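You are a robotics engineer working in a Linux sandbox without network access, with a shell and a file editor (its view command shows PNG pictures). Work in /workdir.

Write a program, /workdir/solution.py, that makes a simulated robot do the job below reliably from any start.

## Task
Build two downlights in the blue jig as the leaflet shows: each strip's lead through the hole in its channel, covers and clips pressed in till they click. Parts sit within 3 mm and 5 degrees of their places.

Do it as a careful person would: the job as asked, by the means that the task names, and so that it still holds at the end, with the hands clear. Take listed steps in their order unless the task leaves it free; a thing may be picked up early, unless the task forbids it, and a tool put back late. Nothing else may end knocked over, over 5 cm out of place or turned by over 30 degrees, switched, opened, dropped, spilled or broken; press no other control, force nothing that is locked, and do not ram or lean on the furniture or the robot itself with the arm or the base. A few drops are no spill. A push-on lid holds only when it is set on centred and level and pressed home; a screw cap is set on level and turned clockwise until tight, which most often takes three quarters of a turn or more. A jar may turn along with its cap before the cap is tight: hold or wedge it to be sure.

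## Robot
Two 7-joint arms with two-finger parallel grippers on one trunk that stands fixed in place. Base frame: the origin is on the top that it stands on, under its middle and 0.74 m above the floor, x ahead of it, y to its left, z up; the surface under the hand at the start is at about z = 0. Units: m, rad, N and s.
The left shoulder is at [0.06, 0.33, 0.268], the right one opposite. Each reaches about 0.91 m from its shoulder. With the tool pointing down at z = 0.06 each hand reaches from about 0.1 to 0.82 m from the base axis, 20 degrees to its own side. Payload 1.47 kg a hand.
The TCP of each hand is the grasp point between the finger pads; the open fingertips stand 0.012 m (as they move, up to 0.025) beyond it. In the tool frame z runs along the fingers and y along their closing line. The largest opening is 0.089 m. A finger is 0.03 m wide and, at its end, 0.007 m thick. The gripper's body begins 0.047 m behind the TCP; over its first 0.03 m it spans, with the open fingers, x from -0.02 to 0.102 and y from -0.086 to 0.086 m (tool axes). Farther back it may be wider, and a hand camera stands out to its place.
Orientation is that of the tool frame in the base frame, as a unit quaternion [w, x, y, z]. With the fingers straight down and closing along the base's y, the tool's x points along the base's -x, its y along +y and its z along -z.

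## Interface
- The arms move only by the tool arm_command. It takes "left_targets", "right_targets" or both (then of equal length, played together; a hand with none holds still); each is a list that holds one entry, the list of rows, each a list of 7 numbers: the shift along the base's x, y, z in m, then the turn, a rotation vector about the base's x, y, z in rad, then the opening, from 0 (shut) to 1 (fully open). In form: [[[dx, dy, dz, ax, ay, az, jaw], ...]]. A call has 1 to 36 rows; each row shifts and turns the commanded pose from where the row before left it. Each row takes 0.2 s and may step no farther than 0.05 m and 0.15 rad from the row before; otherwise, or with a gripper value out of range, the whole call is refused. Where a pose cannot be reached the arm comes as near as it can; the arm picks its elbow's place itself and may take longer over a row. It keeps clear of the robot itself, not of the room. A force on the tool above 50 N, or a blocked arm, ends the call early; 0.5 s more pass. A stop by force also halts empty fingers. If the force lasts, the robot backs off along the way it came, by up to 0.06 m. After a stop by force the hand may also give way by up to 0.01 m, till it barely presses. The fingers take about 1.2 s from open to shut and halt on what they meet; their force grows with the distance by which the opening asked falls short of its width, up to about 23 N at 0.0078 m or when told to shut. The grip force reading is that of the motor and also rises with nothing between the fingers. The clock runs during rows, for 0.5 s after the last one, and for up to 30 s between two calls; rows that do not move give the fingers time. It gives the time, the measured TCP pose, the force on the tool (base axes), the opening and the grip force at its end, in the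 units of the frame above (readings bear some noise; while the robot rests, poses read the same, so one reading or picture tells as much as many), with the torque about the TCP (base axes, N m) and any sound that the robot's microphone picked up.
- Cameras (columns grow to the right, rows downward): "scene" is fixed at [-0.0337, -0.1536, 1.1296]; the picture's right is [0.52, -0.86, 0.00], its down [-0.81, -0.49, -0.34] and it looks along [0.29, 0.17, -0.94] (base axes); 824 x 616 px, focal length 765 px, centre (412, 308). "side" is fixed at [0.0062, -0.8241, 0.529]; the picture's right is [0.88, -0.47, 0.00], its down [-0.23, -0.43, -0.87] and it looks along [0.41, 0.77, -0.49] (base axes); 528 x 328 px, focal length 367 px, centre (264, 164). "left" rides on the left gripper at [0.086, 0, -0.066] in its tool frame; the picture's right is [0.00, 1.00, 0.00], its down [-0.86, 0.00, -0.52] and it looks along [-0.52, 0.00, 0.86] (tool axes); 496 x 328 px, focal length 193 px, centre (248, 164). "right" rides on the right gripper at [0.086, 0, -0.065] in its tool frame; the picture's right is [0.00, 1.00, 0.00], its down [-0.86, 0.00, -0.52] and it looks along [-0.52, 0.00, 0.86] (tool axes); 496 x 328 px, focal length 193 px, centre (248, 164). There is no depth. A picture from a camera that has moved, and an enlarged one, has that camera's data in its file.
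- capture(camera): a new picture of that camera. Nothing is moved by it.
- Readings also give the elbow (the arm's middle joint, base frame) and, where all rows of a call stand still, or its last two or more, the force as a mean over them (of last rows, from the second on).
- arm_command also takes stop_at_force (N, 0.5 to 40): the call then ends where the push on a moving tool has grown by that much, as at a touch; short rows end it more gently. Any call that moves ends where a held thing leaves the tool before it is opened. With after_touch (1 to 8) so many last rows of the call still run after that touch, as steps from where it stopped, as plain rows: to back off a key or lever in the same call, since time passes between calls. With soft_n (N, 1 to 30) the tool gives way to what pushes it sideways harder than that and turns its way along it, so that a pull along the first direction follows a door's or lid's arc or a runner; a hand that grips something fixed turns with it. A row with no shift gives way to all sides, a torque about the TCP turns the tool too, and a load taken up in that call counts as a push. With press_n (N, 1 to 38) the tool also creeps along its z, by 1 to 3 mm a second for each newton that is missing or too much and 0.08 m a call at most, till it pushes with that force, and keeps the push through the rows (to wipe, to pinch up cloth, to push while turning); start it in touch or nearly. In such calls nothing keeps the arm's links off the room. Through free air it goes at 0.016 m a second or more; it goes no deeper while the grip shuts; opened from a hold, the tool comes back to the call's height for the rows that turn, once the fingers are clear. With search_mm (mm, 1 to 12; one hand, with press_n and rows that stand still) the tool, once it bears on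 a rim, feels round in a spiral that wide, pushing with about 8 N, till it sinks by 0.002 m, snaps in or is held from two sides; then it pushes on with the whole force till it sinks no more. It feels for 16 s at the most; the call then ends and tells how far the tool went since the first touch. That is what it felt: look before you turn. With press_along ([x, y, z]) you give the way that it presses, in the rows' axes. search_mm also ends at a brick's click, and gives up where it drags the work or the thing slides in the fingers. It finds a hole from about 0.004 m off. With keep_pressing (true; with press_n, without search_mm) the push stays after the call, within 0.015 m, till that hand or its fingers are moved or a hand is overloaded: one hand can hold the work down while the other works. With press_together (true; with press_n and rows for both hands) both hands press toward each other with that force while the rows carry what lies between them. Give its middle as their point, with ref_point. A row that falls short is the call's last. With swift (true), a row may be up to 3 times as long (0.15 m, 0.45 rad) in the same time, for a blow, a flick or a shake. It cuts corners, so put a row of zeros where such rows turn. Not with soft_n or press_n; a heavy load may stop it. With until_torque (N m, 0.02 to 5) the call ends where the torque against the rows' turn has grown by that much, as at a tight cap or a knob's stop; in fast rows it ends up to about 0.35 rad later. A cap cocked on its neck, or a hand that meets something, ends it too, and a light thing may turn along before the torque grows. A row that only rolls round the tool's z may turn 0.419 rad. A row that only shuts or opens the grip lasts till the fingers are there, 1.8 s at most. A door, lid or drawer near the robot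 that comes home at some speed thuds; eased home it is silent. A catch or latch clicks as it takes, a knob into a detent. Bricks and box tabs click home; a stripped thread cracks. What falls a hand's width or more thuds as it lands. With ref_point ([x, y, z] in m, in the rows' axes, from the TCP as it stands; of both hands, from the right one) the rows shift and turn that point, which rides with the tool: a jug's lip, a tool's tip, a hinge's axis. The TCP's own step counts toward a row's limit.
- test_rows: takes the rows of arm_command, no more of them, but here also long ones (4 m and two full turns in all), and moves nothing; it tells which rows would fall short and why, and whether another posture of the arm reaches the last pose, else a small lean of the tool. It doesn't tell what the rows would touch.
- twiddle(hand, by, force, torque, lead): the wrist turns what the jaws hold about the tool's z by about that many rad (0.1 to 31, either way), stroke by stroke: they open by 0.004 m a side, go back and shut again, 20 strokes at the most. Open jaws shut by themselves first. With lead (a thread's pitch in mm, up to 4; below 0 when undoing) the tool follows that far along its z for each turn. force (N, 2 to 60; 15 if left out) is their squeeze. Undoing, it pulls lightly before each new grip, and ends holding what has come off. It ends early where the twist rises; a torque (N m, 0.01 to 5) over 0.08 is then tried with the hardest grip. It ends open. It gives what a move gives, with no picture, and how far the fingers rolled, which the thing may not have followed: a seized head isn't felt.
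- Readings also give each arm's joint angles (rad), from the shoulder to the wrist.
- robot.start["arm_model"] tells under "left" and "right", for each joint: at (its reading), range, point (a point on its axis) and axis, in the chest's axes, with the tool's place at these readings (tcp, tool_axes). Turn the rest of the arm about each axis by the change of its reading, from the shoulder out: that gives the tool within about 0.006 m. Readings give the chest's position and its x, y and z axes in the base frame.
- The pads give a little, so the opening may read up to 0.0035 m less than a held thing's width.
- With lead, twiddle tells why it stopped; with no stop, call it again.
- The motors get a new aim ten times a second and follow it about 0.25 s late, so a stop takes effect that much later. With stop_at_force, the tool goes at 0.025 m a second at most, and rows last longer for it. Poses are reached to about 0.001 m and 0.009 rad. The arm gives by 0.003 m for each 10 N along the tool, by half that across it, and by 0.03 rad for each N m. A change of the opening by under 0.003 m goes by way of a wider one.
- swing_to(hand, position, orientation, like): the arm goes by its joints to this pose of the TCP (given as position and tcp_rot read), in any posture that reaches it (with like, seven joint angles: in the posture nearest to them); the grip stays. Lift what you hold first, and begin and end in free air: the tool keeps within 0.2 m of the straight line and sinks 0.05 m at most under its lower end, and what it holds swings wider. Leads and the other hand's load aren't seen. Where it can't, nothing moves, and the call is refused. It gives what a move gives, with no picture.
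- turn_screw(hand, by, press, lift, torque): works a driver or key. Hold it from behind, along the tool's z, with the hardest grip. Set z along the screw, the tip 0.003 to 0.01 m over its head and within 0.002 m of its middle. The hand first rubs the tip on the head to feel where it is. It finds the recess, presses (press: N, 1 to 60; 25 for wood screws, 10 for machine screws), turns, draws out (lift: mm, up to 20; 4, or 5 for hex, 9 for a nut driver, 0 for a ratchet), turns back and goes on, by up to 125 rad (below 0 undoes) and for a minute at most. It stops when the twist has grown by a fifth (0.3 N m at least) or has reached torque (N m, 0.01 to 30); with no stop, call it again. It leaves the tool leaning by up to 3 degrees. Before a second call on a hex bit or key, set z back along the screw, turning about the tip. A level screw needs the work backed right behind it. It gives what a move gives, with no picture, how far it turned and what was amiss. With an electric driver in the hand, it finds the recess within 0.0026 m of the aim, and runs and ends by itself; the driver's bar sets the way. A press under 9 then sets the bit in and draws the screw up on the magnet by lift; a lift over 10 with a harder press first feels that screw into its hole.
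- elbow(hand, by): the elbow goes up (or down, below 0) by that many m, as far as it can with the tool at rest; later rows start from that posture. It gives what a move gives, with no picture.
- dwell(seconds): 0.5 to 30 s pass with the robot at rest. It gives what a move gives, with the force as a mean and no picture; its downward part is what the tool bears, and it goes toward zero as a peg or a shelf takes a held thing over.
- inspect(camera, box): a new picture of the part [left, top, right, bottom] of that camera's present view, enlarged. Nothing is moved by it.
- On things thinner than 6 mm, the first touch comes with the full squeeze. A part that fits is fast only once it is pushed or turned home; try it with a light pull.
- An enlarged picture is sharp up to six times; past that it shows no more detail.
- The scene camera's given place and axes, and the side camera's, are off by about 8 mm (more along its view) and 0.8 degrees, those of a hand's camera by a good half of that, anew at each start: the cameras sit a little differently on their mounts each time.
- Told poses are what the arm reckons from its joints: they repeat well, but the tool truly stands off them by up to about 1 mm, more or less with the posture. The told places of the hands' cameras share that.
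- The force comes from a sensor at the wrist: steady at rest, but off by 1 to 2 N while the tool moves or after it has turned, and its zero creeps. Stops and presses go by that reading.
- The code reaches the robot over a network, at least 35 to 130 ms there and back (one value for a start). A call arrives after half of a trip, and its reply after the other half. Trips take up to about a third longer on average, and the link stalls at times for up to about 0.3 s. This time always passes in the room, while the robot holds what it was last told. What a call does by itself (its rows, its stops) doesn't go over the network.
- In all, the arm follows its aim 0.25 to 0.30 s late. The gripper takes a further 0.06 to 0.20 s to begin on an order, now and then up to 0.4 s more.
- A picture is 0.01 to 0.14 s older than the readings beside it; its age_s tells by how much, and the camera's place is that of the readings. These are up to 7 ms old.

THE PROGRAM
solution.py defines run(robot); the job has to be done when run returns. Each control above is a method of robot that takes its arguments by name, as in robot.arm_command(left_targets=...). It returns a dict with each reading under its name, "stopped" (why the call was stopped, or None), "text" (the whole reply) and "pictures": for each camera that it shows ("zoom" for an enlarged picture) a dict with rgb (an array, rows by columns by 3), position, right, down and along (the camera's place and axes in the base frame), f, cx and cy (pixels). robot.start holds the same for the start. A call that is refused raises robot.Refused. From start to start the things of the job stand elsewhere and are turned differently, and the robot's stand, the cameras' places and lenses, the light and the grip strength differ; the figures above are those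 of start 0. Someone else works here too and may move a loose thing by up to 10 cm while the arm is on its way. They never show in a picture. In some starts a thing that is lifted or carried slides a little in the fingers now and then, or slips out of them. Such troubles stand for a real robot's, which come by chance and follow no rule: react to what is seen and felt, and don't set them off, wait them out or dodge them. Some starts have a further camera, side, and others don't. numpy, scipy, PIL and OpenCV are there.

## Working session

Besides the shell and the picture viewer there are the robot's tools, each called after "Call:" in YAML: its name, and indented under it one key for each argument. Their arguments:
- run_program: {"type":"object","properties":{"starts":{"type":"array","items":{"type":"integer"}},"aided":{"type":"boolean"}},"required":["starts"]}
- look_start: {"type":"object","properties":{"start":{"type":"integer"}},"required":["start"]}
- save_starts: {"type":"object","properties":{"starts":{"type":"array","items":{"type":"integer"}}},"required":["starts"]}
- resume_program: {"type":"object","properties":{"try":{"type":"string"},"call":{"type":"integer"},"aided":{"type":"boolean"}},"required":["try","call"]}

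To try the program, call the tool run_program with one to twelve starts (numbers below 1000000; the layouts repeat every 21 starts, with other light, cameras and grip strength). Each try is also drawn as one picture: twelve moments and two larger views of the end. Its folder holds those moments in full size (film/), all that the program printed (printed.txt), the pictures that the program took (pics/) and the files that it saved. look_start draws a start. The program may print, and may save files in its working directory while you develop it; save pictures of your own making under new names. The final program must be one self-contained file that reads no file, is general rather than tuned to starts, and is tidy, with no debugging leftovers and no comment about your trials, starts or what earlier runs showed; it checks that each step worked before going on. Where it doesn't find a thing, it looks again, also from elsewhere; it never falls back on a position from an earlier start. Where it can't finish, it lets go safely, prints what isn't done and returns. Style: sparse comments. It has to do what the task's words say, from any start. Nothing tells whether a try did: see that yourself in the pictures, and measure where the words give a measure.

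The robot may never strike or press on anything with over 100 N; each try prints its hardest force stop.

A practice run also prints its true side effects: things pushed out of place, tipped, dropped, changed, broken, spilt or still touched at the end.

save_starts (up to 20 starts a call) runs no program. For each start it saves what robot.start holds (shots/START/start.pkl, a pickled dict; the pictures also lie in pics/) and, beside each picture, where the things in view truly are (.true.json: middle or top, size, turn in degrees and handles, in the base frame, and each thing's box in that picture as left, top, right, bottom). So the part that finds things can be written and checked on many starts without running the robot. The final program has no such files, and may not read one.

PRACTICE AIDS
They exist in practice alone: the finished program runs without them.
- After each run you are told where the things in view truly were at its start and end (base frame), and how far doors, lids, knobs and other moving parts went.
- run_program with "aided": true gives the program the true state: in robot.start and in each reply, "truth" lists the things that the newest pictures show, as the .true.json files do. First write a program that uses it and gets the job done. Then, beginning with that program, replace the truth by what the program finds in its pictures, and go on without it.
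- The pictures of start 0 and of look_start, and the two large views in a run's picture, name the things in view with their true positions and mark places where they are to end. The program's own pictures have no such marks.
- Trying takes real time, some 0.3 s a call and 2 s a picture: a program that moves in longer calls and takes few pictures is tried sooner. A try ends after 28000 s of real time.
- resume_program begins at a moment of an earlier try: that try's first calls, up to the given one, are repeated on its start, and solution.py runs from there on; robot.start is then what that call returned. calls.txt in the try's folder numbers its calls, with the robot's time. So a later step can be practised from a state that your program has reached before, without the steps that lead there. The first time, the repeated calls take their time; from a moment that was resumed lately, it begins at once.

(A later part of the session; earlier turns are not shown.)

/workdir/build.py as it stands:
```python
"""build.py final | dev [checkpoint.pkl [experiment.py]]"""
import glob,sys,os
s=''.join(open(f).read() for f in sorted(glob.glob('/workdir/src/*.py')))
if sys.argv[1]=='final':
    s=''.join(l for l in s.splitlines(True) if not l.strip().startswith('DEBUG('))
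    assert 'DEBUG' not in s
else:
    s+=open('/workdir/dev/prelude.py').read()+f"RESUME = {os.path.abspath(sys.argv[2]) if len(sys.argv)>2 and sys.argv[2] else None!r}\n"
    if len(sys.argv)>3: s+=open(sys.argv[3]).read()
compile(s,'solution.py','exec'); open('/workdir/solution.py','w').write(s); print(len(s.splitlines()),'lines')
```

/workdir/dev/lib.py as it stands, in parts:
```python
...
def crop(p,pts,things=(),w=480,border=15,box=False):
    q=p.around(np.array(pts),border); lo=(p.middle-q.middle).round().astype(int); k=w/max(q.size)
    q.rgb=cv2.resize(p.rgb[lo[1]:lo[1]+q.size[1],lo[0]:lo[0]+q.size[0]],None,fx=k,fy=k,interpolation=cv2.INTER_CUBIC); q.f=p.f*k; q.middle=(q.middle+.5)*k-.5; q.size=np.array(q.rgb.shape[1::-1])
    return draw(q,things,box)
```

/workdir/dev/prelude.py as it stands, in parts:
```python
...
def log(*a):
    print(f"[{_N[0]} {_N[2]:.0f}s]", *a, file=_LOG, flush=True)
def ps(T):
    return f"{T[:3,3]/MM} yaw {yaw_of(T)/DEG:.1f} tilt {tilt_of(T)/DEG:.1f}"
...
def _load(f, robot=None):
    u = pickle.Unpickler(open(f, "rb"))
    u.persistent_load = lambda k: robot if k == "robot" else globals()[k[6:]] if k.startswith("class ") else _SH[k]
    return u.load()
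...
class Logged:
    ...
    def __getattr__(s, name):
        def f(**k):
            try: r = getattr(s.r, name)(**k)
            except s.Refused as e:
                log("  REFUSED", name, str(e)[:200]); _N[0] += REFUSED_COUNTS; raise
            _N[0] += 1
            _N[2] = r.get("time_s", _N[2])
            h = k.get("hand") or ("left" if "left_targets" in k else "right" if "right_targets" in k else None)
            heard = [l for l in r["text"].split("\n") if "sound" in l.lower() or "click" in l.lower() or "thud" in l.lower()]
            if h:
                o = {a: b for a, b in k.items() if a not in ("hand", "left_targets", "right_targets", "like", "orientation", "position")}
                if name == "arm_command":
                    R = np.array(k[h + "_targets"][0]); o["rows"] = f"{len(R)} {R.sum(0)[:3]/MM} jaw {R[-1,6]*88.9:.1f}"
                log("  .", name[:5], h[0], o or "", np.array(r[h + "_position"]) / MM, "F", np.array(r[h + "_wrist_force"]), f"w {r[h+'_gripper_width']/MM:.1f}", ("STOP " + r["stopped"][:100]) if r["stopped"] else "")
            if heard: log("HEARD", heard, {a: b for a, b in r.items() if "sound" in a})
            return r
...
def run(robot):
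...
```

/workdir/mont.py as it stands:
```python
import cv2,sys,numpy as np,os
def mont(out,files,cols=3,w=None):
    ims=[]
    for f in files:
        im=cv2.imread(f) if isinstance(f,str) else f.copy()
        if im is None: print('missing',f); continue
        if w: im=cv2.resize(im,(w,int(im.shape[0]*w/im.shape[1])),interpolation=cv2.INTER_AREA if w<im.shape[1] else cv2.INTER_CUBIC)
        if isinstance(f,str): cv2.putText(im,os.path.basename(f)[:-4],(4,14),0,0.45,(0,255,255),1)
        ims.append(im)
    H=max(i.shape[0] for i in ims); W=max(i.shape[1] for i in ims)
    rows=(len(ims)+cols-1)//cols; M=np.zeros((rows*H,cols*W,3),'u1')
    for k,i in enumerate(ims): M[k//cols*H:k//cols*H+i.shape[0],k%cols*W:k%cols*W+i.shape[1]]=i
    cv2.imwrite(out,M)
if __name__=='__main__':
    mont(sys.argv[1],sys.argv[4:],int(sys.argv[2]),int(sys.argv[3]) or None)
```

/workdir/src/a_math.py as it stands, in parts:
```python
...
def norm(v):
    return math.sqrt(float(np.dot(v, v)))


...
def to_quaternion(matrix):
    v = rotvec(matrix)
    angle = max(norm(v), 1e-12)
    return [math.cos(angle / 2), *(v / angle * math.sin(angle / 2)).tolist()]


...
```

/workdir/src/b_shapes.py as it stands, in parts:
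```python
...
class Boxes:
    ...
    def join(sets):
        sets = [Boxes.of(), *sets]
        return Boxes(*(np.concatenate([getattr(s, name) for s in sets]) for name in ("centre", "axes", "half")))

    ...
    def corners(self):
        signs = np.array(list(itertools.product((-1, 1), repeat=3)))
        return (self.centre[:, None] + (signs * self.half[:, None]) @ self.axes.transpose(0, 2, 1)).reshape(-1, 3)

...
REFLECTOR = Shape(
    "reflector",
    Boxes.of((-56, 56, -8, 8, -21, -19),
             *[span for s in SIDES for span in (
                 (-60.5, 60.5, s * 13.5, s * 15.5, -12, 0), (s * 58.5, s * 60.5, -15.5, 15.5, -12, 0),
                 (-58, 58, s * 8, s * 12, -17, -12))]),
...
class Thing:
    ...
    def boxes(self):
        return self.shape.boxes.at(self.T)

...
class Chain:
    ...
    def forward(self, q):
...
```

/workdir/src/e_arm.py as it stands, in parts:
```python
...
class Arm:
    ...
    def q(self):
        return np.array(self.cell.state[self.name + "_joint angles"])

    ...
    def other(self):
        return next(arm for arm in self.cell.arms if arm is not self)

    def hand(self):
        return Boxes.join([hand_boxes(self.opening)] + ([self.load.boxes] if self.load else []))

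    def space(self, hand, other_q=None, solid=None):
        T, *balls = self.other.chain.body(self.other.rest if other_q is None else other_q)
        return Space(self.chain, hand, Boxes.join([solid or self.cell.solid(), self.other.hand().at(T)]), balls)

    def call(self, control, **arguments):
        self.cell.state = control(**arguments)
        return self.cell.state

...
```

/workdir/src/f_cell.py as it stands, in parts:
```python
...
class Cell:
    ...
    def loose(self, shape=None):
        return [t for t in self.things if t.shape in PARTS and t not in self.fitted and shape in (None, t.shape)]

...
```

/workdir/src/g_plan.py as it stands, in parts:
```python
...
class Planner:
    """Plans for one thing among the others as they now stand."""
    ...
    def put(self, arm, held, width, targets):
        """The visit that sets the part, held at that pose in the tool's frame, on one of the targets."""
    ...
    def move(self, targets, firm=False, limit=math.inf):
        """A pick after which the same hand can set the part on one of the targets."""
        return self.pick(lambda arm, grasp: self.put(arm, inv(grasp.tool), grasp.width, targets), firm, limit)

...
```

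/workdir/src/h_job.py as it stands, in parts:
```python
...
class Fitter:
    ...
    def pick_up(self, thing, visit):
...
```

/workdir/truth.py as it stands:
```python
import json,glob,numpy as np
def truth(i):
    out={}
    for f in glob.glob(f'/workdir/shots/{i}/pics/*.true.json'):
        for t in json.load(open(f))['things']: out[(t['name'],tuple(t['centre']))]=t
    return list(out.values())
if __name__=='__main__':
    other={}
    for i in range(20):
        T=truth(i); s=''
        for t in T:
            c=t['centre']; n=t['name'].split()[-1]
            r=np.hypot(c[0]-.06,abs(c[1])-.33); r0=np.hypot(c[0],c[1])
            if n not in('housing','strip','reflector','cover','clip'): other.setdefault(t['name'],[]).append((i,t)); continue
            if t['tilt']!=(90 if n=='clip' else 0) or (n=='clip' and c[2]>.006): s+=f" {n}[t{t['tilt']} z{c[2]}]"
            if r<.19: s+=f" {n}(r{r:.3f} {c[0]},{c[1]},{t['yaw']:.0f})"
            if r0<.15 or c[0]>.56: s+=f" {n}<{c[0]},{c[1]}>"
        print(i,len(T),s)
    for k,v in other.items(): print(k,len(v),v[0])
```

View /workdir/runs/006_start2/film.png

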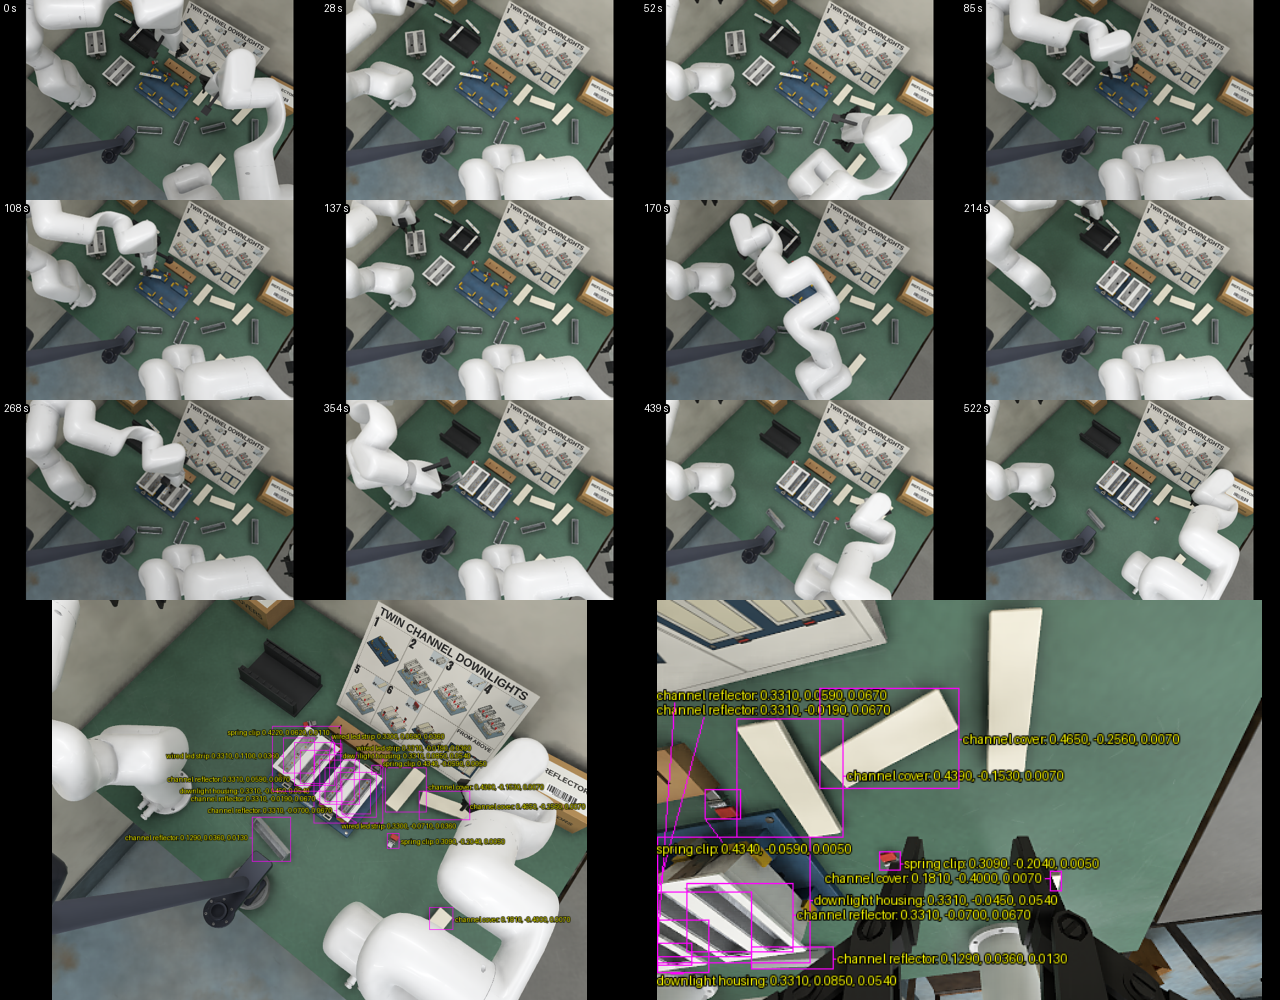

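```bash
cd /workdir && for s in 2 4 37; do echo == $s; grep -E "REFUSED|HEARD|SETBACK|placed|touch|PLAN" runs/006_start$s/log.txt | cut -c1-260 | tail -n +7; done
```

```text
== 2
[174 192s] touch [ 0.2 -0.1  0.5] 6.938893903907228e-15
[177 195s] placed #25 housing bel 1.00 sup 1.00 n 300 d=[-0.1 -0.1  0.3] r=[0.  0.  0.4] [330.1 -44.9  30.3] yaw -179.7 tilt 0.1
[177 195s] PLAN strip [489.7 328.1  53.7] yaw 0.1 tilt 0.6 left cost 0.0 width 15 open 29 tooltilt 1 at [ 0.   0.  19.1]
[198 221s] touch [-0.3 -0.  28.5] 28.517317324840036
[201 224s] placed #33 strip bel 0.67 sup 0.64 n 132 d=[-1.2 -0.4 -1.6] r=[ 0.3  0.4 -0. ] [330.3 109.1  54. ] yaw 0.0 tilt 0.5
[201 224s] PLAN strip [489.9 229.3  53.6] yaw -179.9 tilt 0.0 left cost 0.0 width 15 open 29 tooltilt 0 at [ 0.   0.  19.1]
[219 247s] touch [-0.3  0.3 28.9] 28.89645534748228
[222 250s] placed #41 strip bel 0.00 sup 0.00 n 0 d=[0. 0. 0.] r=[ 0. -0. -0.] [331.4  57.4  55.7] yaw -179.9 tilt 0.0
[222 250s] PLAN strip [525.6 458.3  39.6] yaw 96.1 tilt 0.0 left cost 0.1 width 15 open 29 tooltilt 0 at [ 0.   0.  19.1]
[240 275s] touch [-0.   0.3 26.4] 26.424584984078734
[243 278s] placed #49 strip bel 0.00 sup 0.00 n 0 d=[0. 0. 0.] r=[ 0. -0.  0.] [330.6 -20.2  55.7] yaw 0.4 tilt 0.0
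[243 278s] PLAN strip [586.9 293.2  39.6] yaw 77.3 tilt 0.0 left cost 0.1 width 15 open 29 tooltilt 0 at [ 0.   0.  19.1]
[261 300s] touch [ 0.6 -0.1 29.8] 29.4642789211707
[264 303s] placed #57 strip bel 0.00 sup 0.00 n 0 d=[0. 0. 0.] r=[-0.  0. -0.] [330.9 -72.   55.9] yaw 0.4 tilt 0.1
[264 303s] PLAN reflector [125.8 -55.   21. ] yaw 124.8 tilt 0.0 left cost 0.0 width 31 open 45 tooltilt 0 at [ 0.   0.  18.7]
[276 315s] SETBACK the left arm found no way
[308 358s] HEARD ['heard: thud'] {}
[369 396s] PLAN reflector [ 435.9 -460.8   21. ] yaw 30.8 tilt 0.0 right cost 0.1 width 31 open 45 tooltilt 0 at [ 0.   0.  18.7]
[388 422s] touch [0.1 0.5 7.2] 7.257239597883491
[391 425s] placed #70 reflector bel 1.00 sup 1.00 n 158 d=[-0.9  0.7 -1.7] r=[ 0.6  0.8 -0.1] [329.9  59.4  75.6] yaw -0.1 tilt 1.0
[391 425s] PLAN reflector [ 325.1 -292.9   21. ] yaw 142.0 tilt 0.0 right cost 0.1 width 31 open 45 tooltilt 0 at [ 0.   0.  18.7]
[409 447s] touch [ 0.4 -0.1  8.9] 8.976918745690357
[412 450s] placed #78 reflector bel 0.98 sup 0.99 n 209 d=[-0.5  0.2 -2.5] r=[ 0.1  1.3 -0.1] [329.7 -18.8  74.7] yaw -179.8 tilt 1.3
[412 450s] PLAN reflector [ 210.9 -184.2   21.1] yaw 12.8 tilt 0.0 right cost 0.5 width 31 open 45 tooltilt 0 at [ 0.   0.  18.7]
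[430 471s] touch [-0.8 -0.2  8.2] 8.448635505865305
[433 474s] placed #86 reflector bel 0.69 sup 0.82 n 198 d=[-0.7  0.4 -1.6] r=[ 0.2  0.8 -0. ] [329.9 -70.4  75.7] yaw -0.0 tilt 0.9
[433 474s] PLAN reflector [125.4  35.   18. ] yaw 79.2 tilt 26.9 left cost 4.7 width 31 open 47 tooltilt 11 at [30.  -0.  18.7]
[442 487s] SETBACK no room for the fingers at the reflector
[466 514s] PLAN reflector [ 433.1 -319.3   44.5] yaw 169.7 tilt 2.9 right cost 0.0 width 31 open 45 tooltilt 3 at [ 0.   0.  18.7]
[471 522s] SETBACK the reflector is not where it was seen
    DEBUG("SETBACK", setback)
== 4
[177 203s] placed #21 housing bel 0.99 sup 0.99 n 295 d=[-0.1  0.  -0.5] r=[-0.2  0.1  0. ] [331.1 234.7  29.5] yaw -0.1 tilt 0.2
[177 203s] PLAN housing [209.4 558.3  -0. ] yaw 98.7 tilt 0.0 left cost 0.1 width 20 open 34 tooltilt 0 at [ 0.   0.  62.1]
[195 226s] touch [ 0.2 -0.4 -0.8] 0.0
[198 230s] placed #29 housing bel 0.99 sup 0.99 n 298 d=[ 0.1  0.1 -0.6] r=[-0.1  0.1  0. ] [331.3 103.6  29.4] yaw -0.1 tilt 0.1
[198 230s] PLAN strip [491.  430.3  52.7] yaw 179.9 tilt 0.9 left cost 0.0 width 15 open 29 tooltilt 1 at [ 0.   0.  19.1]
[217 253s] touch [ 0.4 -0.  28.4] 29.06706944608793
[220 256s] placed #37 strip bel 0.80 sup 0.83 n 132 d=[ 0.1 -0.2 -1. ] r=[-2.2  0.6  0.4] [331.2 208.5  54.1] yaw -179.7 tilt 2.3
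[220 256s] PLAN strip [160.    3.1  39.6] yaw 0.0 tilt 0.0 left cost 0.1 width 15 open 29 tooltilt 0 at [ 0.   0.  19.1]
[238 277s] touch [-0.7 -0.1 29. ] 28.833959320848546
[241 280s] placed #45 strip bel 0.74 sup 0.79 n 132 d=[-0.3 -0.5 -0.9] r=[-1.7  0.6 -0.2] [330.7 259.7  54.1] yaw -0.2 tilt 1.9
[241 280s] PLAN strip [438.1 608.6  39.6] yaw 119.1 tilt 0.0 left cost 0.1 width 15 open 29 tooltilt 0 at [ 0.   0.  19.1]
[259 303s] touch [-0.2  0.  29.5] 28.685234225568365
[262 306s] placed #53 strip bel 0.92 sup 0.92 n 140 d=[-0.8 -0.1 -2.3] r=[-1.6  1.1  0.4] [330.6 129.5  52.9] yaw 0.3 tilt 1.9
[262 306s] PLAN strip [400.4 309.3  39.6] yaw 11.5 tilt 0.0 left cost 1.5 width 15 open 29 tooltilt 12 at [25.4 -0.  18.9]
[280 327s] touch [ 0.5 -0.2 31.1] 31.1399816596952
[283 330s] placed #61 strip bel 0.89 sup 0.89 n 95 d=[ 0.  -0.2 -0.5] r=[ 1.8  0.3 -0. ] [331.5  77.2  54.6] yaw -0.1 tilt 1.9
[283 330s] PLAN reflector [ 297.9 -249.6   21. ] yaw 122.1 tilt 0.0 left cost 0.0 width 31 open 45 tooltilt 0 at [ 0.   0.  18.7]
[302 354s] touch [-0.2 -0.   7.4] 7.2692775838826
[305 357s] placed #69 reflector bel 0.86 sup 0.92 n 197 d=[-0.7  0.2 -2.3] r=[ 1.   1.1 -0.2] [330.6 207.8  74.2] yaw 179.9 tilt 1.5
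[305 357s] PLAN reflector [198.  -97.4  21. ] yaw 0.8 tilt 0.0 left cost 0.1 width 31 open 45 tooltilt 0 at [ 0.   0.  18.7]
[323 380s] touch [0.2 0.  7.5] 7.525793676483594
[326 384s] placed #77 reflector bel 0.81 sup 0.89 n 200 d=[-0.4  0.3 -2.2] r=[ 0.3  1.3 -0.3] [330.9 260.1  74.3] yaw -0.3 tilt 1.4
[326 384s] PLAN reflector [ 181.8 -253.    21. ] yaw 81.0 tilt 0.0 right cost 0.8 width 31 open 45 tooltilt 0 at [ 0.   0.  18.7]
[341 404s]   REFUSED swing_to it found no way there; nothing moved
[342 404s]   REFUSED swing_to it found no way there; nothing moved
[343 404s] SETBACK the right arm found no way
[345 408s]   REFUSED swing_to it found no way there; nothing moved
[347 410s]   REFUSED swing_to it found no way there; nothing moved
[348 410s]   REFUSED swing_to it found no way there; nothing moved
[349 410s]   REFUSED swing_to it found no way there; nothing moved
[350 410s]   REFUSED swing_to it found no way there; nothing moved
[352 413s]   REFUSED swing_to it found no way there; nothing moved
[353 413s]   REFUSED swing_to it found no way there; nothing moved
[355 415s]   REFUSED swing_to it found no way there; nothing moved
[356 415s]   REFUSED swing_to it found no way there; nothing moved
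[358 416s]   REFUSED swing_to it found no way there; nothing moved
[359 416s]   REFUSED swing_to it found no way there; nothing moved
[360 416s]   REFUSED swing_to it found no way there; nothing moved
[361 416s]   REFUSED swing_to it found no way there; nothing moved
[362 416s]   REFUSED swing_to it found no way there; nothing moved
[363 416s]   REFUSED swing_to it found no way there; nothing moved
[364 416s]   REFUSED swing_to it found no way there; nothing moved
[365 416s]   REFUSED swing_to it found no way there; nothing moved
[367 420s]   REFUSED swing_to it found no way there; nothing moved
[368 420s]   REFUSED swing_to it found no way there; nothing moved
[369 420s]   REFUSED swing_to it found no way there; nothing moved
[370 420s]   REFUSED swing_to it found no way there; nothing moved
[371 420s]   REFUSED swing_to it found no way there; nothing moved
[372 420s]   REFUSED swing_to it found no way there; nothing moved
[373 420s]   REFUSED swing_to it found no way there; nothing moved
[374 420s]   REFUSED swing_to it found no way there; nothing moved
[375 420s]   REFUSED swing_to it found no way there; nothing moved
[376 420s]   REFUSED swing_to it found no way there; nothing moved
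[377 420s]   REFUSED swing_to it found no way there; nothing moved
[378 420s]   REFUSED swing_to it found no way there; nothing moved
[379 420s]   REFUSED swing_to it found no way there; nothing moved
[380 420s]   REFUSED swing_to it found no way there; nothing moved
[381 420s]   REFUSED swing_to it found no way there; nothing moved
[382 420s]   REFUSED swing_to it found no way there; nothing moved
[383 420s]   REFUSED swing_to it found no way there; nothing moved
[384 420s]   REFUSED swing_to it found no way there; nothing moved
[385 420s]   REFUSED swing_to it found no way there; nothing moved
[386 420s]   REFUSED swing_to it found no way there; nothing moved
[388 424s]   REFUSED swing_to it found no way there; nothing moved
[389 424s]   REFUSED swing_to it found no way there; nothing moved
[390 424s]   REFUSED swing_to it found no way there; nothing moved
[391 424s]   REFUSED swing_to it found no way there; nothing moved
[393 426s]   REFUSED swing_to it found no way there; nothing moved
[394 426s]   REFUSED swing_to it found no way there; nothing moved
[396 428s]   REFUSED swing_to it found no way there; nothing moved
[397 428s]   REFUSED swing_to it found no way there; nothing moved
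[399 430s]   REFUSED swing_to it found no way there; nothing moved
[400 430s]   REFUSED swing_to it found no way there; nothing moved
[401 430s]   REFUSED swing_to it found no way there; nothing moved
[402 430s]   REFUSED swing_to it found no way there; nothing moved
[403 430s]   REFUSED swing_to it found no way there; nothing moved
[404 430s]   REFUSED swing_to it found no way there; nothing moved
[405 430s]   REFUSED swing_to it found no way there; nothing moved
[406 430s] SETBACK no reflector can be taken
[408 433s]   REFUSED swing_to it found no way there; nothing moved
[409 433s]   REFUSED swing_to it found no way there; nothing moved
[410 433s]   REFUSED swing_to it found no way there; nothing moved
[411 433s]   REFUSED swing_to it found no way there; nothing moved
[412 433s]   REFUSED swing_to it found no way there; nothing moved
[413 433s]   REFUSED swing_to it found no way there; nothing moved
[414 433s]   REFUSED swing_to it found no way there; nothing moved
[415 433s]   REFUSED swing_to it found no way there; nothing moved
[416 433s]   REFUSED swing_to it found no way there; nothing moved
[417 433s]   REFUSED swing_to it found no way there; nothing moved
[418 433s]   REFUSED swing_to it found no way there; nothing moved
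[419 433s]   REFUSED swing_to it found no way there; nothing moved
[420 433s]   REFUSED swing_to it found no way there; nothing moved
[421 433s]   REFUSED swing_to it found no way there; nothing moved
[422 433s]   REFUSED swing_to it found no way there; nothing moved
[423 433s]   REFUSED swing_to it found no way there; nothing moved
[424 433s]   REFUSED swing_to it found no way there; nothing moved
[425 433s]   REFUSED swing_to it found no way there; nothing moved
[426 433s]   REFUSED swing_to it found no way there; nothing moved
[427 433s]   REFUSED swing_to it found no way there; nothing moved
[428 433s]   REFUSED swing_to it found no way there; nothing moved
[429 433s]   REFUSED swing_to it found no way there; nothing moved
[430 433s]   REFUSED swing_to it found no way there; nothing moved
[431 433s]   REFUSED swing_to it found no way there; nothing moved
[432 433s]   REFUSED swing_to it found no way there; nothing moved
[433 433s]   REFUSED swing_to it found no way there; nothing moved
[434 433s]   REFUSED swing_to it found no way there; nothing moved
[435 433s]   REFUSED swing_to it found no way there; nothing moved
[436 433s]   REFUSED swing_to it found no way there; nothing moved
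[437 433s]   REFUSED swing_to it found no way there; nothing moved
[438 433s]   REFUSED swing_to it found no way there; nothing moved
[439 433s]   REFUSED swing_to it found no way there; nothing moved
[440 433s]   REFUSED swing_to it found no way there; nothing moved
[441 433s]   REFUSED swing_to it found no way there; nothing moved
[442 433s]   REFUSED swing_to it found no way there; nothing moved
[443 433s]   REFUSED swing_to it found no way there; nothing moved
[444 433s]   REFUSED swing_to it found no way there; nothing moved
[445 433s]   REFUSED swing_to it found no way there; nothing moved
[446 433s]   REFUSED swing_to it found no way there; nothing moved
[447 433s]   REFUSED swing_to it found no way there; nothing moved
[448 433s]   REFUSED swing_to it found no way there; nothing moved
[449 433s]   REFUSED swing_to it found no way there; nothing moved
[450 433s]   REFUSED swing_to it found no way there; nothing moved
[451 433s]   REFUSED swing_to it found no way there; nothing moved
[452 433s]   REFUSED swing_to it found no way there; nothing moved
[453 433s]   REFUSED swing_to it found no way there; nothing moved
[454 433s]   REFUSED swing_to it found no way there; nothing moved
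[455 433s]   REFUSED swing_to it found no way there; nothing moved
[456 433s]   REFUSED swing_to it found no way there; nothing moved
[457 433s]   REFUSED swing_to it found no way there; nothing moved
[458 433s]   REFUSED swing_to it found no way there; nothing moved
[459 433s]   REFUSED swing_to it found no way there; nothing moved
[460 433s] SETBACK no reflector can be taken
    DEBUG("SETBACK", setback)
== 37
[148 160s] PLAN strip [394.9 530.3  39.6] yaw 163.4 tilt 0.0 left cost 0.1 width 15 open 29 tooltilt 0 at [ 0.   0.  19.1]
[167 184s] touch [-0.1 -0.6 29.7] 29.484761366951673
[170 186s] placed #25 strip bel 0.93 sup 0.92 n 93 d=[ 0.8 -0.4 -0.3] r=[2.5 0.3 0.2] [331.3 159.   55.3] yaw 179.9 tilt 2.5
[170 186s] PLAN strip [544.7 470.5  39.6] yaw 48.8 tilt 0.0 left cost 1.1 width 15 open 24 tooltilt 0 at [15.  -0.  19.1]
[189 211s] touch [-0.3  0.1 27.9] 28.302580215350535
[192 214s] placed #33 strip bel 0.96 sup 0.92 n 132 d=[-0.8 -0.4 -2.7] r=[ 0.9  1.  -0.1] [329.7 106.9  53. ] yaw -0.3 tilt 1.3
[192 214s] PLAN strip [608.8 349.3  39.6] yaw 106.3 tilt 0.0 left cost 1.2 width 15 open 24 tooltilt 0 at [-15.    0.   19.1]
[211 237s] touch [ 0.2  0.3 29.2] 29.61832669829277
[214 240s] placed #41 strip bel 0.99 sup 0.96 n 105 d=[ 0.3 -0.  -0.7] r=[-1.7  0.5 -0. ] [330.6  29.   55. ] yaw -0.1 tilt 1.8
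[234 267s] SETBACK the strip is not where it was seen
[250 294s] HEARD ['heard: thud'] {}
[326 349s] SETBACK no strip can be taken
[422 444s] SETBACK no strip can be taken
    DEBUG("SETBACK", setback)
```

```bash
cd /workdir && cat >> dev/lib.py <<'E'
_p=open('/workdir/dev/prelude.py').read(); exec(_p[_p.index('_SH ='):_p.index('_CELL = ')])
def LD(run,n,robot=None): return _load(f'/workdir/runs/{run}/d/{n}.pkl',robot)
def shown(run,n,w=480,border=25,guess=False):
    d=LD(run,n); t=Thing(d['shape'],d['guess' if guess else 'T']); im=crop(d['picture'],t.boxes.corners(),[t],w,border)
    cv2.putText(im,f"{run[-8:]} #{n} {d['tag']}",(3,14),0,.5,(0,255,255),1); return im
def sheet(ims,out,cols=3):
    H=max(i.shape[0] for i in ims); W_=max(i.shape[1] for i in ims); rows=-(-len(ims)//cols); S=np.zeros((rows*H,cols*W_,3),'u1')
    for k,i in enumerate(ims): S[k//cols*H:k//cols*H+i.shape[0],k%cols*W_:k%cols*W_+i.shape[1]]=i
    cv2.imwrite(out,S)
E
cat > show.py <<'E'
"""show.py run n n n ... -> v/s.png (prefix g = guess, f = full picture)"""
exec(open('/workdir/dev/lib.py').read())
ims=[]
for a in sys.argv[1:]:
    if '_' in a: run=a
    else: ims.append(shown(run,a.lstrip('gf'),border=500 if 'f' in a else 25,guess='g' in a))
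sheet(ims,'/workdir/v/s.png',min(3,len(ims)))
E
sed -n '/^\[214 /,/^\[236 /p' runs/006_start37/log.txt | cut -c1-200; sed -n '/^\[326 /,/^\[343 /p' runs/006_start4/log.txt | cut -c1-200;  python3 show.py 006_start37 42 43 f44 f45 f46 006_start2 f41 33 70 f8
```

```text
[214 240s] placed #41 strip bel 0.99 sup 0.96 n 105 d=[ 0.3 -0.  -0.7] r=[-1.7  0.5 -0. ] [330.6  29.   55. ] yaw -0.1 tilt 1.8
[215 243s]   . swing l  [203.8 169.  143. ] F [ 0.5 -0.1  0.4] w 28.8 
[217 245s]   . arm_c l {'rows': '1 [0. 0. 0.] jaw 15.6'} [204.  168.9 143. ] F [0.6 0.1 0.3] w 15.6 
[218 245s] take #42 strip bel 0.95 sup 0.88 n 122 d=[-0.1 -0.6  0. ] r=[-0.  -0.  -0.1] [186.1 143.3   8. ] yaw 94.5 tilt 82.0
[219 247s]   . arm_c l {'rows': '7 [-12.9  -1.1 -91.6] jaw 15.6'} [191.2 168.7  51.8] F [0.8 0.  0.5] w 15.6 
[220 247s] take #43 strip bel 0.95 sup 0.86 n 124 d=[ 0.1  0.2 -0. ] r=[ 0.   0.  -0.2] [186.1 143.5   8. ] yaw 94.3 tilt 82.0
[221 249s]   . arm_c l {'rows': '3 [-0.  -0.7 -0.4] jaw 15.6'} [190.7 168.1  50.6] F [ 0.5 -0.1  0.5] w 15.6 
[222 250s]   . arm_c l {'stop_at_force': 4, 'rows': '5 [ -2.6  -0.4 -21.5] jaw 15.6'} [188.3 167.5  29.8] F [ 0.1 -0.2 -0.1] w 15.6 
[223 252s]   . arm_c l {'rows': '1 [0. 0. 0.] jaw 0.0'} [188.1 167.5  29.7] F [ 0.  -0.1  0. ] w 1.9 
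[224 253s]   . arm_c l {'rows': '3 [ 2.1  0.4 14.3] jaw 0.0'} [190.6 167.7  44.3] F [ 0.  -0.1 -0.2] w 1.9 
[225 255s]   . arm_c l {'rows': '7 [13.3  1.7 98.7] jaw 0.0'} [203.8 169.3 142.7] F [-0.1 -0.1 -0.3] w 1.9 
[226 255s] load #44 strip bel 0.74 sup 0.78 n 105 tool d=[0.6 0.9 0.6] r=[ 0.2  1.4 -0.2] 
[227 257s]   . swing l  [279.1  59.3 228.6] F [-0.2  0.6  0.3] w 1.9 
[229 260s]   . arm_c l {'rows': '6 [ -2.6 -42.4 -42.7] jaw 0.0'} [276.2  16.7 185.1] F [-0.1  0.8  0.3] w 1.9 
[230 260s] load #45 strip bel 0.72 sup 0.79 n 87 tool d=[-0.6 -0.7 -1.5] r=[-1.5 12.8 -0.9] 
[231 264s]   . swing r  [318.4 -55.2 225.3] F [ 0.1 -0.2  0.5] w 88.8 
[233 267s]   . arm_c r {'rows': '1 [0. 0. 0.] jaw 29.0'} [318.5 -55.6 225. ] F [0.2 0.  0.5] w 28.8 
[234 267s] take #46 strip bel 0.27 sup 0.25 n 112 d=[-1.  -0.8 -1.7] r=[42.1  4.  -0.2] [298.3   0.6 168.4] yaw -174.8 tilt 86.0
[234 267s] SETBACK the strip is not where it was seen
[235 268s]   . arm_c l {'rows': '3 [0. 0. 0.] jaw 0.0'} [276.3  16.7 185.3] F [0.  0.7 0.4] w 1.9 
[236 269s]   . arm_c r {'rows': '3 [0. 0. 0.] jaw 29.0'} [318.6 -55.6 225. ] F [0.3 0.  0.5] w 28.8 
[326 384s] placed #77 reflector bel 0.81 sup 0.89 n 200 d=[-0.4  0.3 -2.2] r=[ 0.3  1.3 -0.3] [330.9 260.1  74.3] yaw -0.3 tilt 1.4
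[326 384s] PLAN reflector [ 181.8 -253.    21. ] yaw 81.0 tilt 0.0 right cost 0.8 width 31 open 45 tooltilt 0 at [ 0.   0.  18.7]
[327 386s]   . swing l  [271.6 541.3 360.4] F [-0.1 -0.1  0. ] w 44.3 
[329 389s]   . swing r  [ 505.  -395.7  356.7] F [ 0.4 -0.6 -0.7] w 34.0 
[330 392s]   . swing r  [ 181.  -253.3  154.8] F [ 0.1 -0.5 -0.4] w 34.0 
[332 394s]   . arm_c r {'rows': '1 [0. 0. 0.] jaw 45.0'} [ 181.5 -253.2  154.9] F [-0.1 -0.4  0. ] w 44.7 
[333 394s] take #78 reflector bel 1.00 sup 1.00 n 206 d=[0.3 0.5 0. ] r=[-0.   0.   0.1] [ 182.  -252.5   21. ] yaw 81.2 tilt 0.0
[334 397s]   . arm_c r {'rows': '7 [  0.5   0.7 -97.2] jaw 45.0'} [ 182.2 -252.8   57.8] F [ 0.3 -0.2  0. ] w 44.7 
[335 397s] take #79 reflector bel 1.00 sup 1.00 n 213 d=[ 0.1  0.1 -0. ] r=[ 0. -0.  0.] [ 182.2 -252.4   21. ] yaw 81.2 tilt 0.0
[336 398s]   . arm_c r {'rows': '3 [-0.   0.4 -0.1] jaw 45.0'} [ 182.3 -252.5   57.9] F [ 0.  -0.3 -0.1] w 44.7 
[337 400s]   . arm_c r {'stop_at_force': 4, 'rows': '4 [ -0.1   0.1 -18.2] jaw 45.0'} [ 182.6 -252.5   39.3] F [-0.2 -0.1 -0.1] w 44.7 
[338 401s]   . arm_c r {'rows': '1 [0. 0. 0.] jaw 0.0'} [ 182.7 -252.4   39.4] F [-0.4 -0.1  0.3] w 30.9 
[339 402s]   . arm_c r {'rows': '4 [-0.5 -0.  15.3] jaw 0.0'} [ 182.2 -251.4   54.8] F [ 0.1 -0.4 -0.1] w 30.9 
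[340 404s]   . arm_c r {'rows': '7 [-0.4 -1.6 99.9] jaw 0.0'} [ 181.2 -253.7  155. ] F [-0.1  0.  -0.1] w 30.9 
[341 404s] load #80 reflector bel 0.92 sup 0.87 n 205 tool d=[-0.2 -0.6  0.7] r=[-0.3 -0.1 -0.2] 
[341 404s]   REFUSED swing_to it found no way there; nothing moved
[342 404s]   REFUSED swing_to it found no way there; nothing moved
[343 404s] SETBACK the right arm found no way
```

View /workdir/v/s.png

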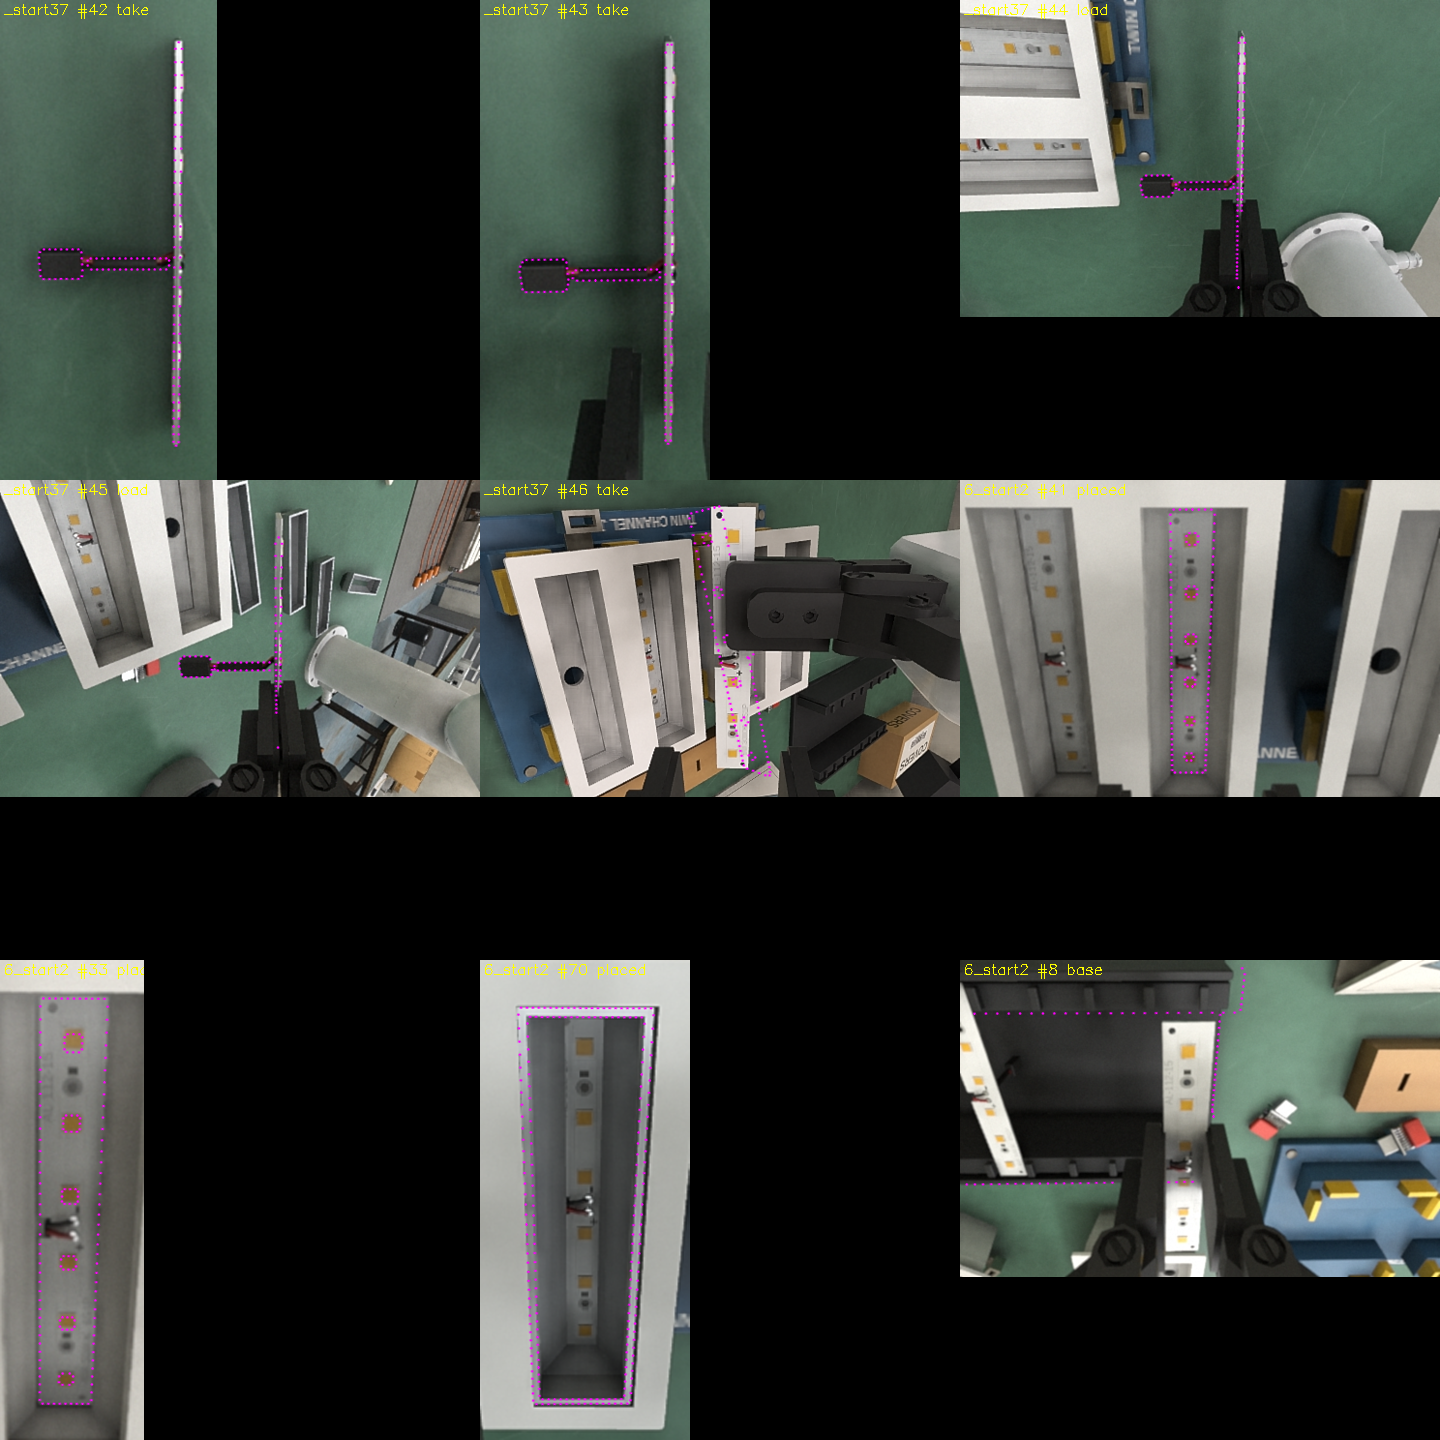

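```bash
cd /workdir && sed -n '339,348p' runs/006_start4/calls.txt; tail -2 runs/006_start4/calls.txt; sed -n '/^\[343 /,/^\[358 /p' runs/006_start4/log.txt | grep -v REF| cut -c1-200
python3 - <<'E'
s=open('/workdir/dev/prelude.py').read()
s=s.replace('''log("  REFUSED", name, str(e)[:200]);''','''log("  REFUSED", name, str(e)[:100], "to", qs(k.get("like", [])));''')
s=s.replace('''if r["stopped"] else "")''','''if r["stopped"] else "", qs(r[h + "_joint angles"]) if name == "swing_to" or abs(R.sum(0)[:3]).max() > 0.04 else "")''')
s=s.replace('''                if name == "arm_command":''','''                R = np.zeros((1, 7))\n                if name == "arm_command":''').replace('r["stopped"][:100]','r["stopped"][11:18] + r["stopped"].split(":")[-1][:45]')
s=s.replace("def ps(T):","def qs(q):\n    return \"q=\" + \",\".join(f\"{v:.2f}\" for v in q)\ndef ps(T):")
open('/workdir/dev/prelude.py','w').write(s)
E
cat > /tmp/x2.py <<'E'
def EXPERIMENT(f):
    c=f.cell; r=c.robot
    t=min(c.loose(REFLECTOR),key=lambda t:norm(t.position-[.18,-.25,0]))
    v=Planner(c,t).move(f.open_seats[REFLECTOR],True)
    f.pick_up(t,v); a=v.arm
    log('at',qs(a.q),'planned',qs(v.q))
    p=Planner(c,t).put(a,a.load.T,a.width,f.open_seats[REFLECTOR])
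    route=a.space(a.hand(),a.other.q).route(a.q,p.q,c.random); log([qs(q) for q in route])
    def go(q):
        T=a.chain.forward(q)[0]
        try: a.call(r.swing_to,hand=a.name,position=T[:3,3].tolist(),orientation=to_quaternion(T[:3,:3]),like=q.tolist()); log('asked',qs(q)); return True
        except r.Refused: return False
    for w in route:
        q0=a.q
        if not go(w):
            for s in np.linspace(0,1,11)[1:]: go(q0+s*(w-q0))
E
python3 build.py dev runs/006_start4/d/ck326.pkl /tmp/x2.py
```

```text
339 402.4 s arm_command
340 404.5 s arm_command
341 404.6 s inspect
342 406.3 s arm_command
343 407.6 s arm_command
344 410.5 s swing_to
345 413.3 s swing_to
346 414.6 s swing_to
347 416.0 s swing_to
348 419.8 s swing_to
353 432.1 s arm_command
354 433.3 s arm_command
[343 404s] SETBACK the right arm found no way
[344 406s]   . arm_c l {'rows': '3 [0. 0. 0.] jaw 45.0'} [271.7 541.3 360.4] F [-0.1  0.   0.1] w 44.3 
[345 408s]   . arm_c r {'rows': '3 [0.  0.  5.7] jaw 0.0'} [ 181.1 -253.8  161.2] F [-0.2 -0.2 -0.2] w 30.4 
[347 410s]   . swing r  [413.9 -39.7 322.9] F [ 0.3 -0.4  0.3] w 30.4 
[352 413s]   . swing r  [414.5 -39.7 373.6] F [ 0.4 -0.5  0.1] w 30.4 
[355 415s]   . swing r  [414.7 -39.5 423.9] F [ 0.4 -0.1 -0.1] w 30.4 
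[358 416s]   . swing r  [414.1 -39.3 474.4] F [ 0.2 -0.2  0.1] w 30.4 
1855 lines
```

Call:
resume_program:
  try: "006_start4"
  call: 326

```text
start 4: the program ran to its end; ended at 418 s after 27 calls; force stops 0; side effects: dl mirror2 is still touched; picture: runs/007_start4/film.png
truly, at the start (base frame, m): downlight housing middle [0.305, 0.395, 0.024], turned 1.0 degrees; wired led strip middle [0.437, 0.609, 0.02], turned -61.0 degrees; channel reflector middle [0.134, 0.166, 0.011], turned 78.0 degrees; wired led strip middle [0.4, 0.31, 0.02], turned -168.0 degrees; channel reflector middle [0.197, -0.097, 0.011], turned 1.0 degrees; downlight housing middle [0.208, 0.559, 0.024], turned -81.0 degrees; wired led strip middle [0.49, 0.431, 0.034], turned 0.0 degrees; channel reflector middle [0.181, -0.253, 0.011], turned 81.0 degrees; wired led strip middle [0.305, 0.19, 0.03], turned 39.0 degrees; channel reflector middle [0.297, -0.25, 0.011], turned -58.0 degrees; channel cover middle [0.417, -0.001, 0.007], turned 30.0 degrees; spring clip middle [0.625, 0.47, 0.005], turned 138.0 degrees; channel cover middle [0.42, -0.093, 0.007], turned 1.0 degrees; spring clip middle [0.491, 0.065, 0.005], turned 173.0 degrees; channel cover middle [0.456, -0.161, 0.007], turned -1.0 degrees; spring clip middle [0.514, 0.163, 0.005], turned -76.0 degrees
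truly, at the end (base frame, m): downlight housing middle [0.33, 0.235, 0.054], turned 0.0 degrees; wired led strip middle [0.331, 0.13, 0.036], turned -180.0 degrees; channel reflector middle [0.134, 0.166, 0.011], turned 78.0 degrees; wired led strip middle [0.331, 0.078, 0.036], turned 180.0 degrees; channel reflector middle [0.331, 0.261, 0.067], turned 0.0 degrees; downlight housing middle [0.33, 0.104, 0.054], turned 180.0 degrees; wired led strip middle [0.331, 0.209, 0.036], turned 0.0 degrees; channel reflector middle [0.332, 0.077, 0.134], turned 180.0 degrees; wired led strip middle [0.33, 0.261, 0.036], turned 0.0 degrees; channel reflector middle [0.331, 0.209, 0.067], turned 0.0 degrees; channel cover middle [0.417, -0.001, 0.007], turned 30.0 degrees; spring clip middle [0.625, 0.47, 0.005], turned 138.0 degrees; channel cover middle [0.42, -0.093, 0.007], turned 1.0 degrees; spring clip middle [0.38, -0.358, 0.005], turned -44.0 degrees; channel cover middle [0.456, -0.161, 0.007], turned -1.0 degrees; spring clip middle [0.514, 0.163, 0.005], turned -76.0 degrees
```

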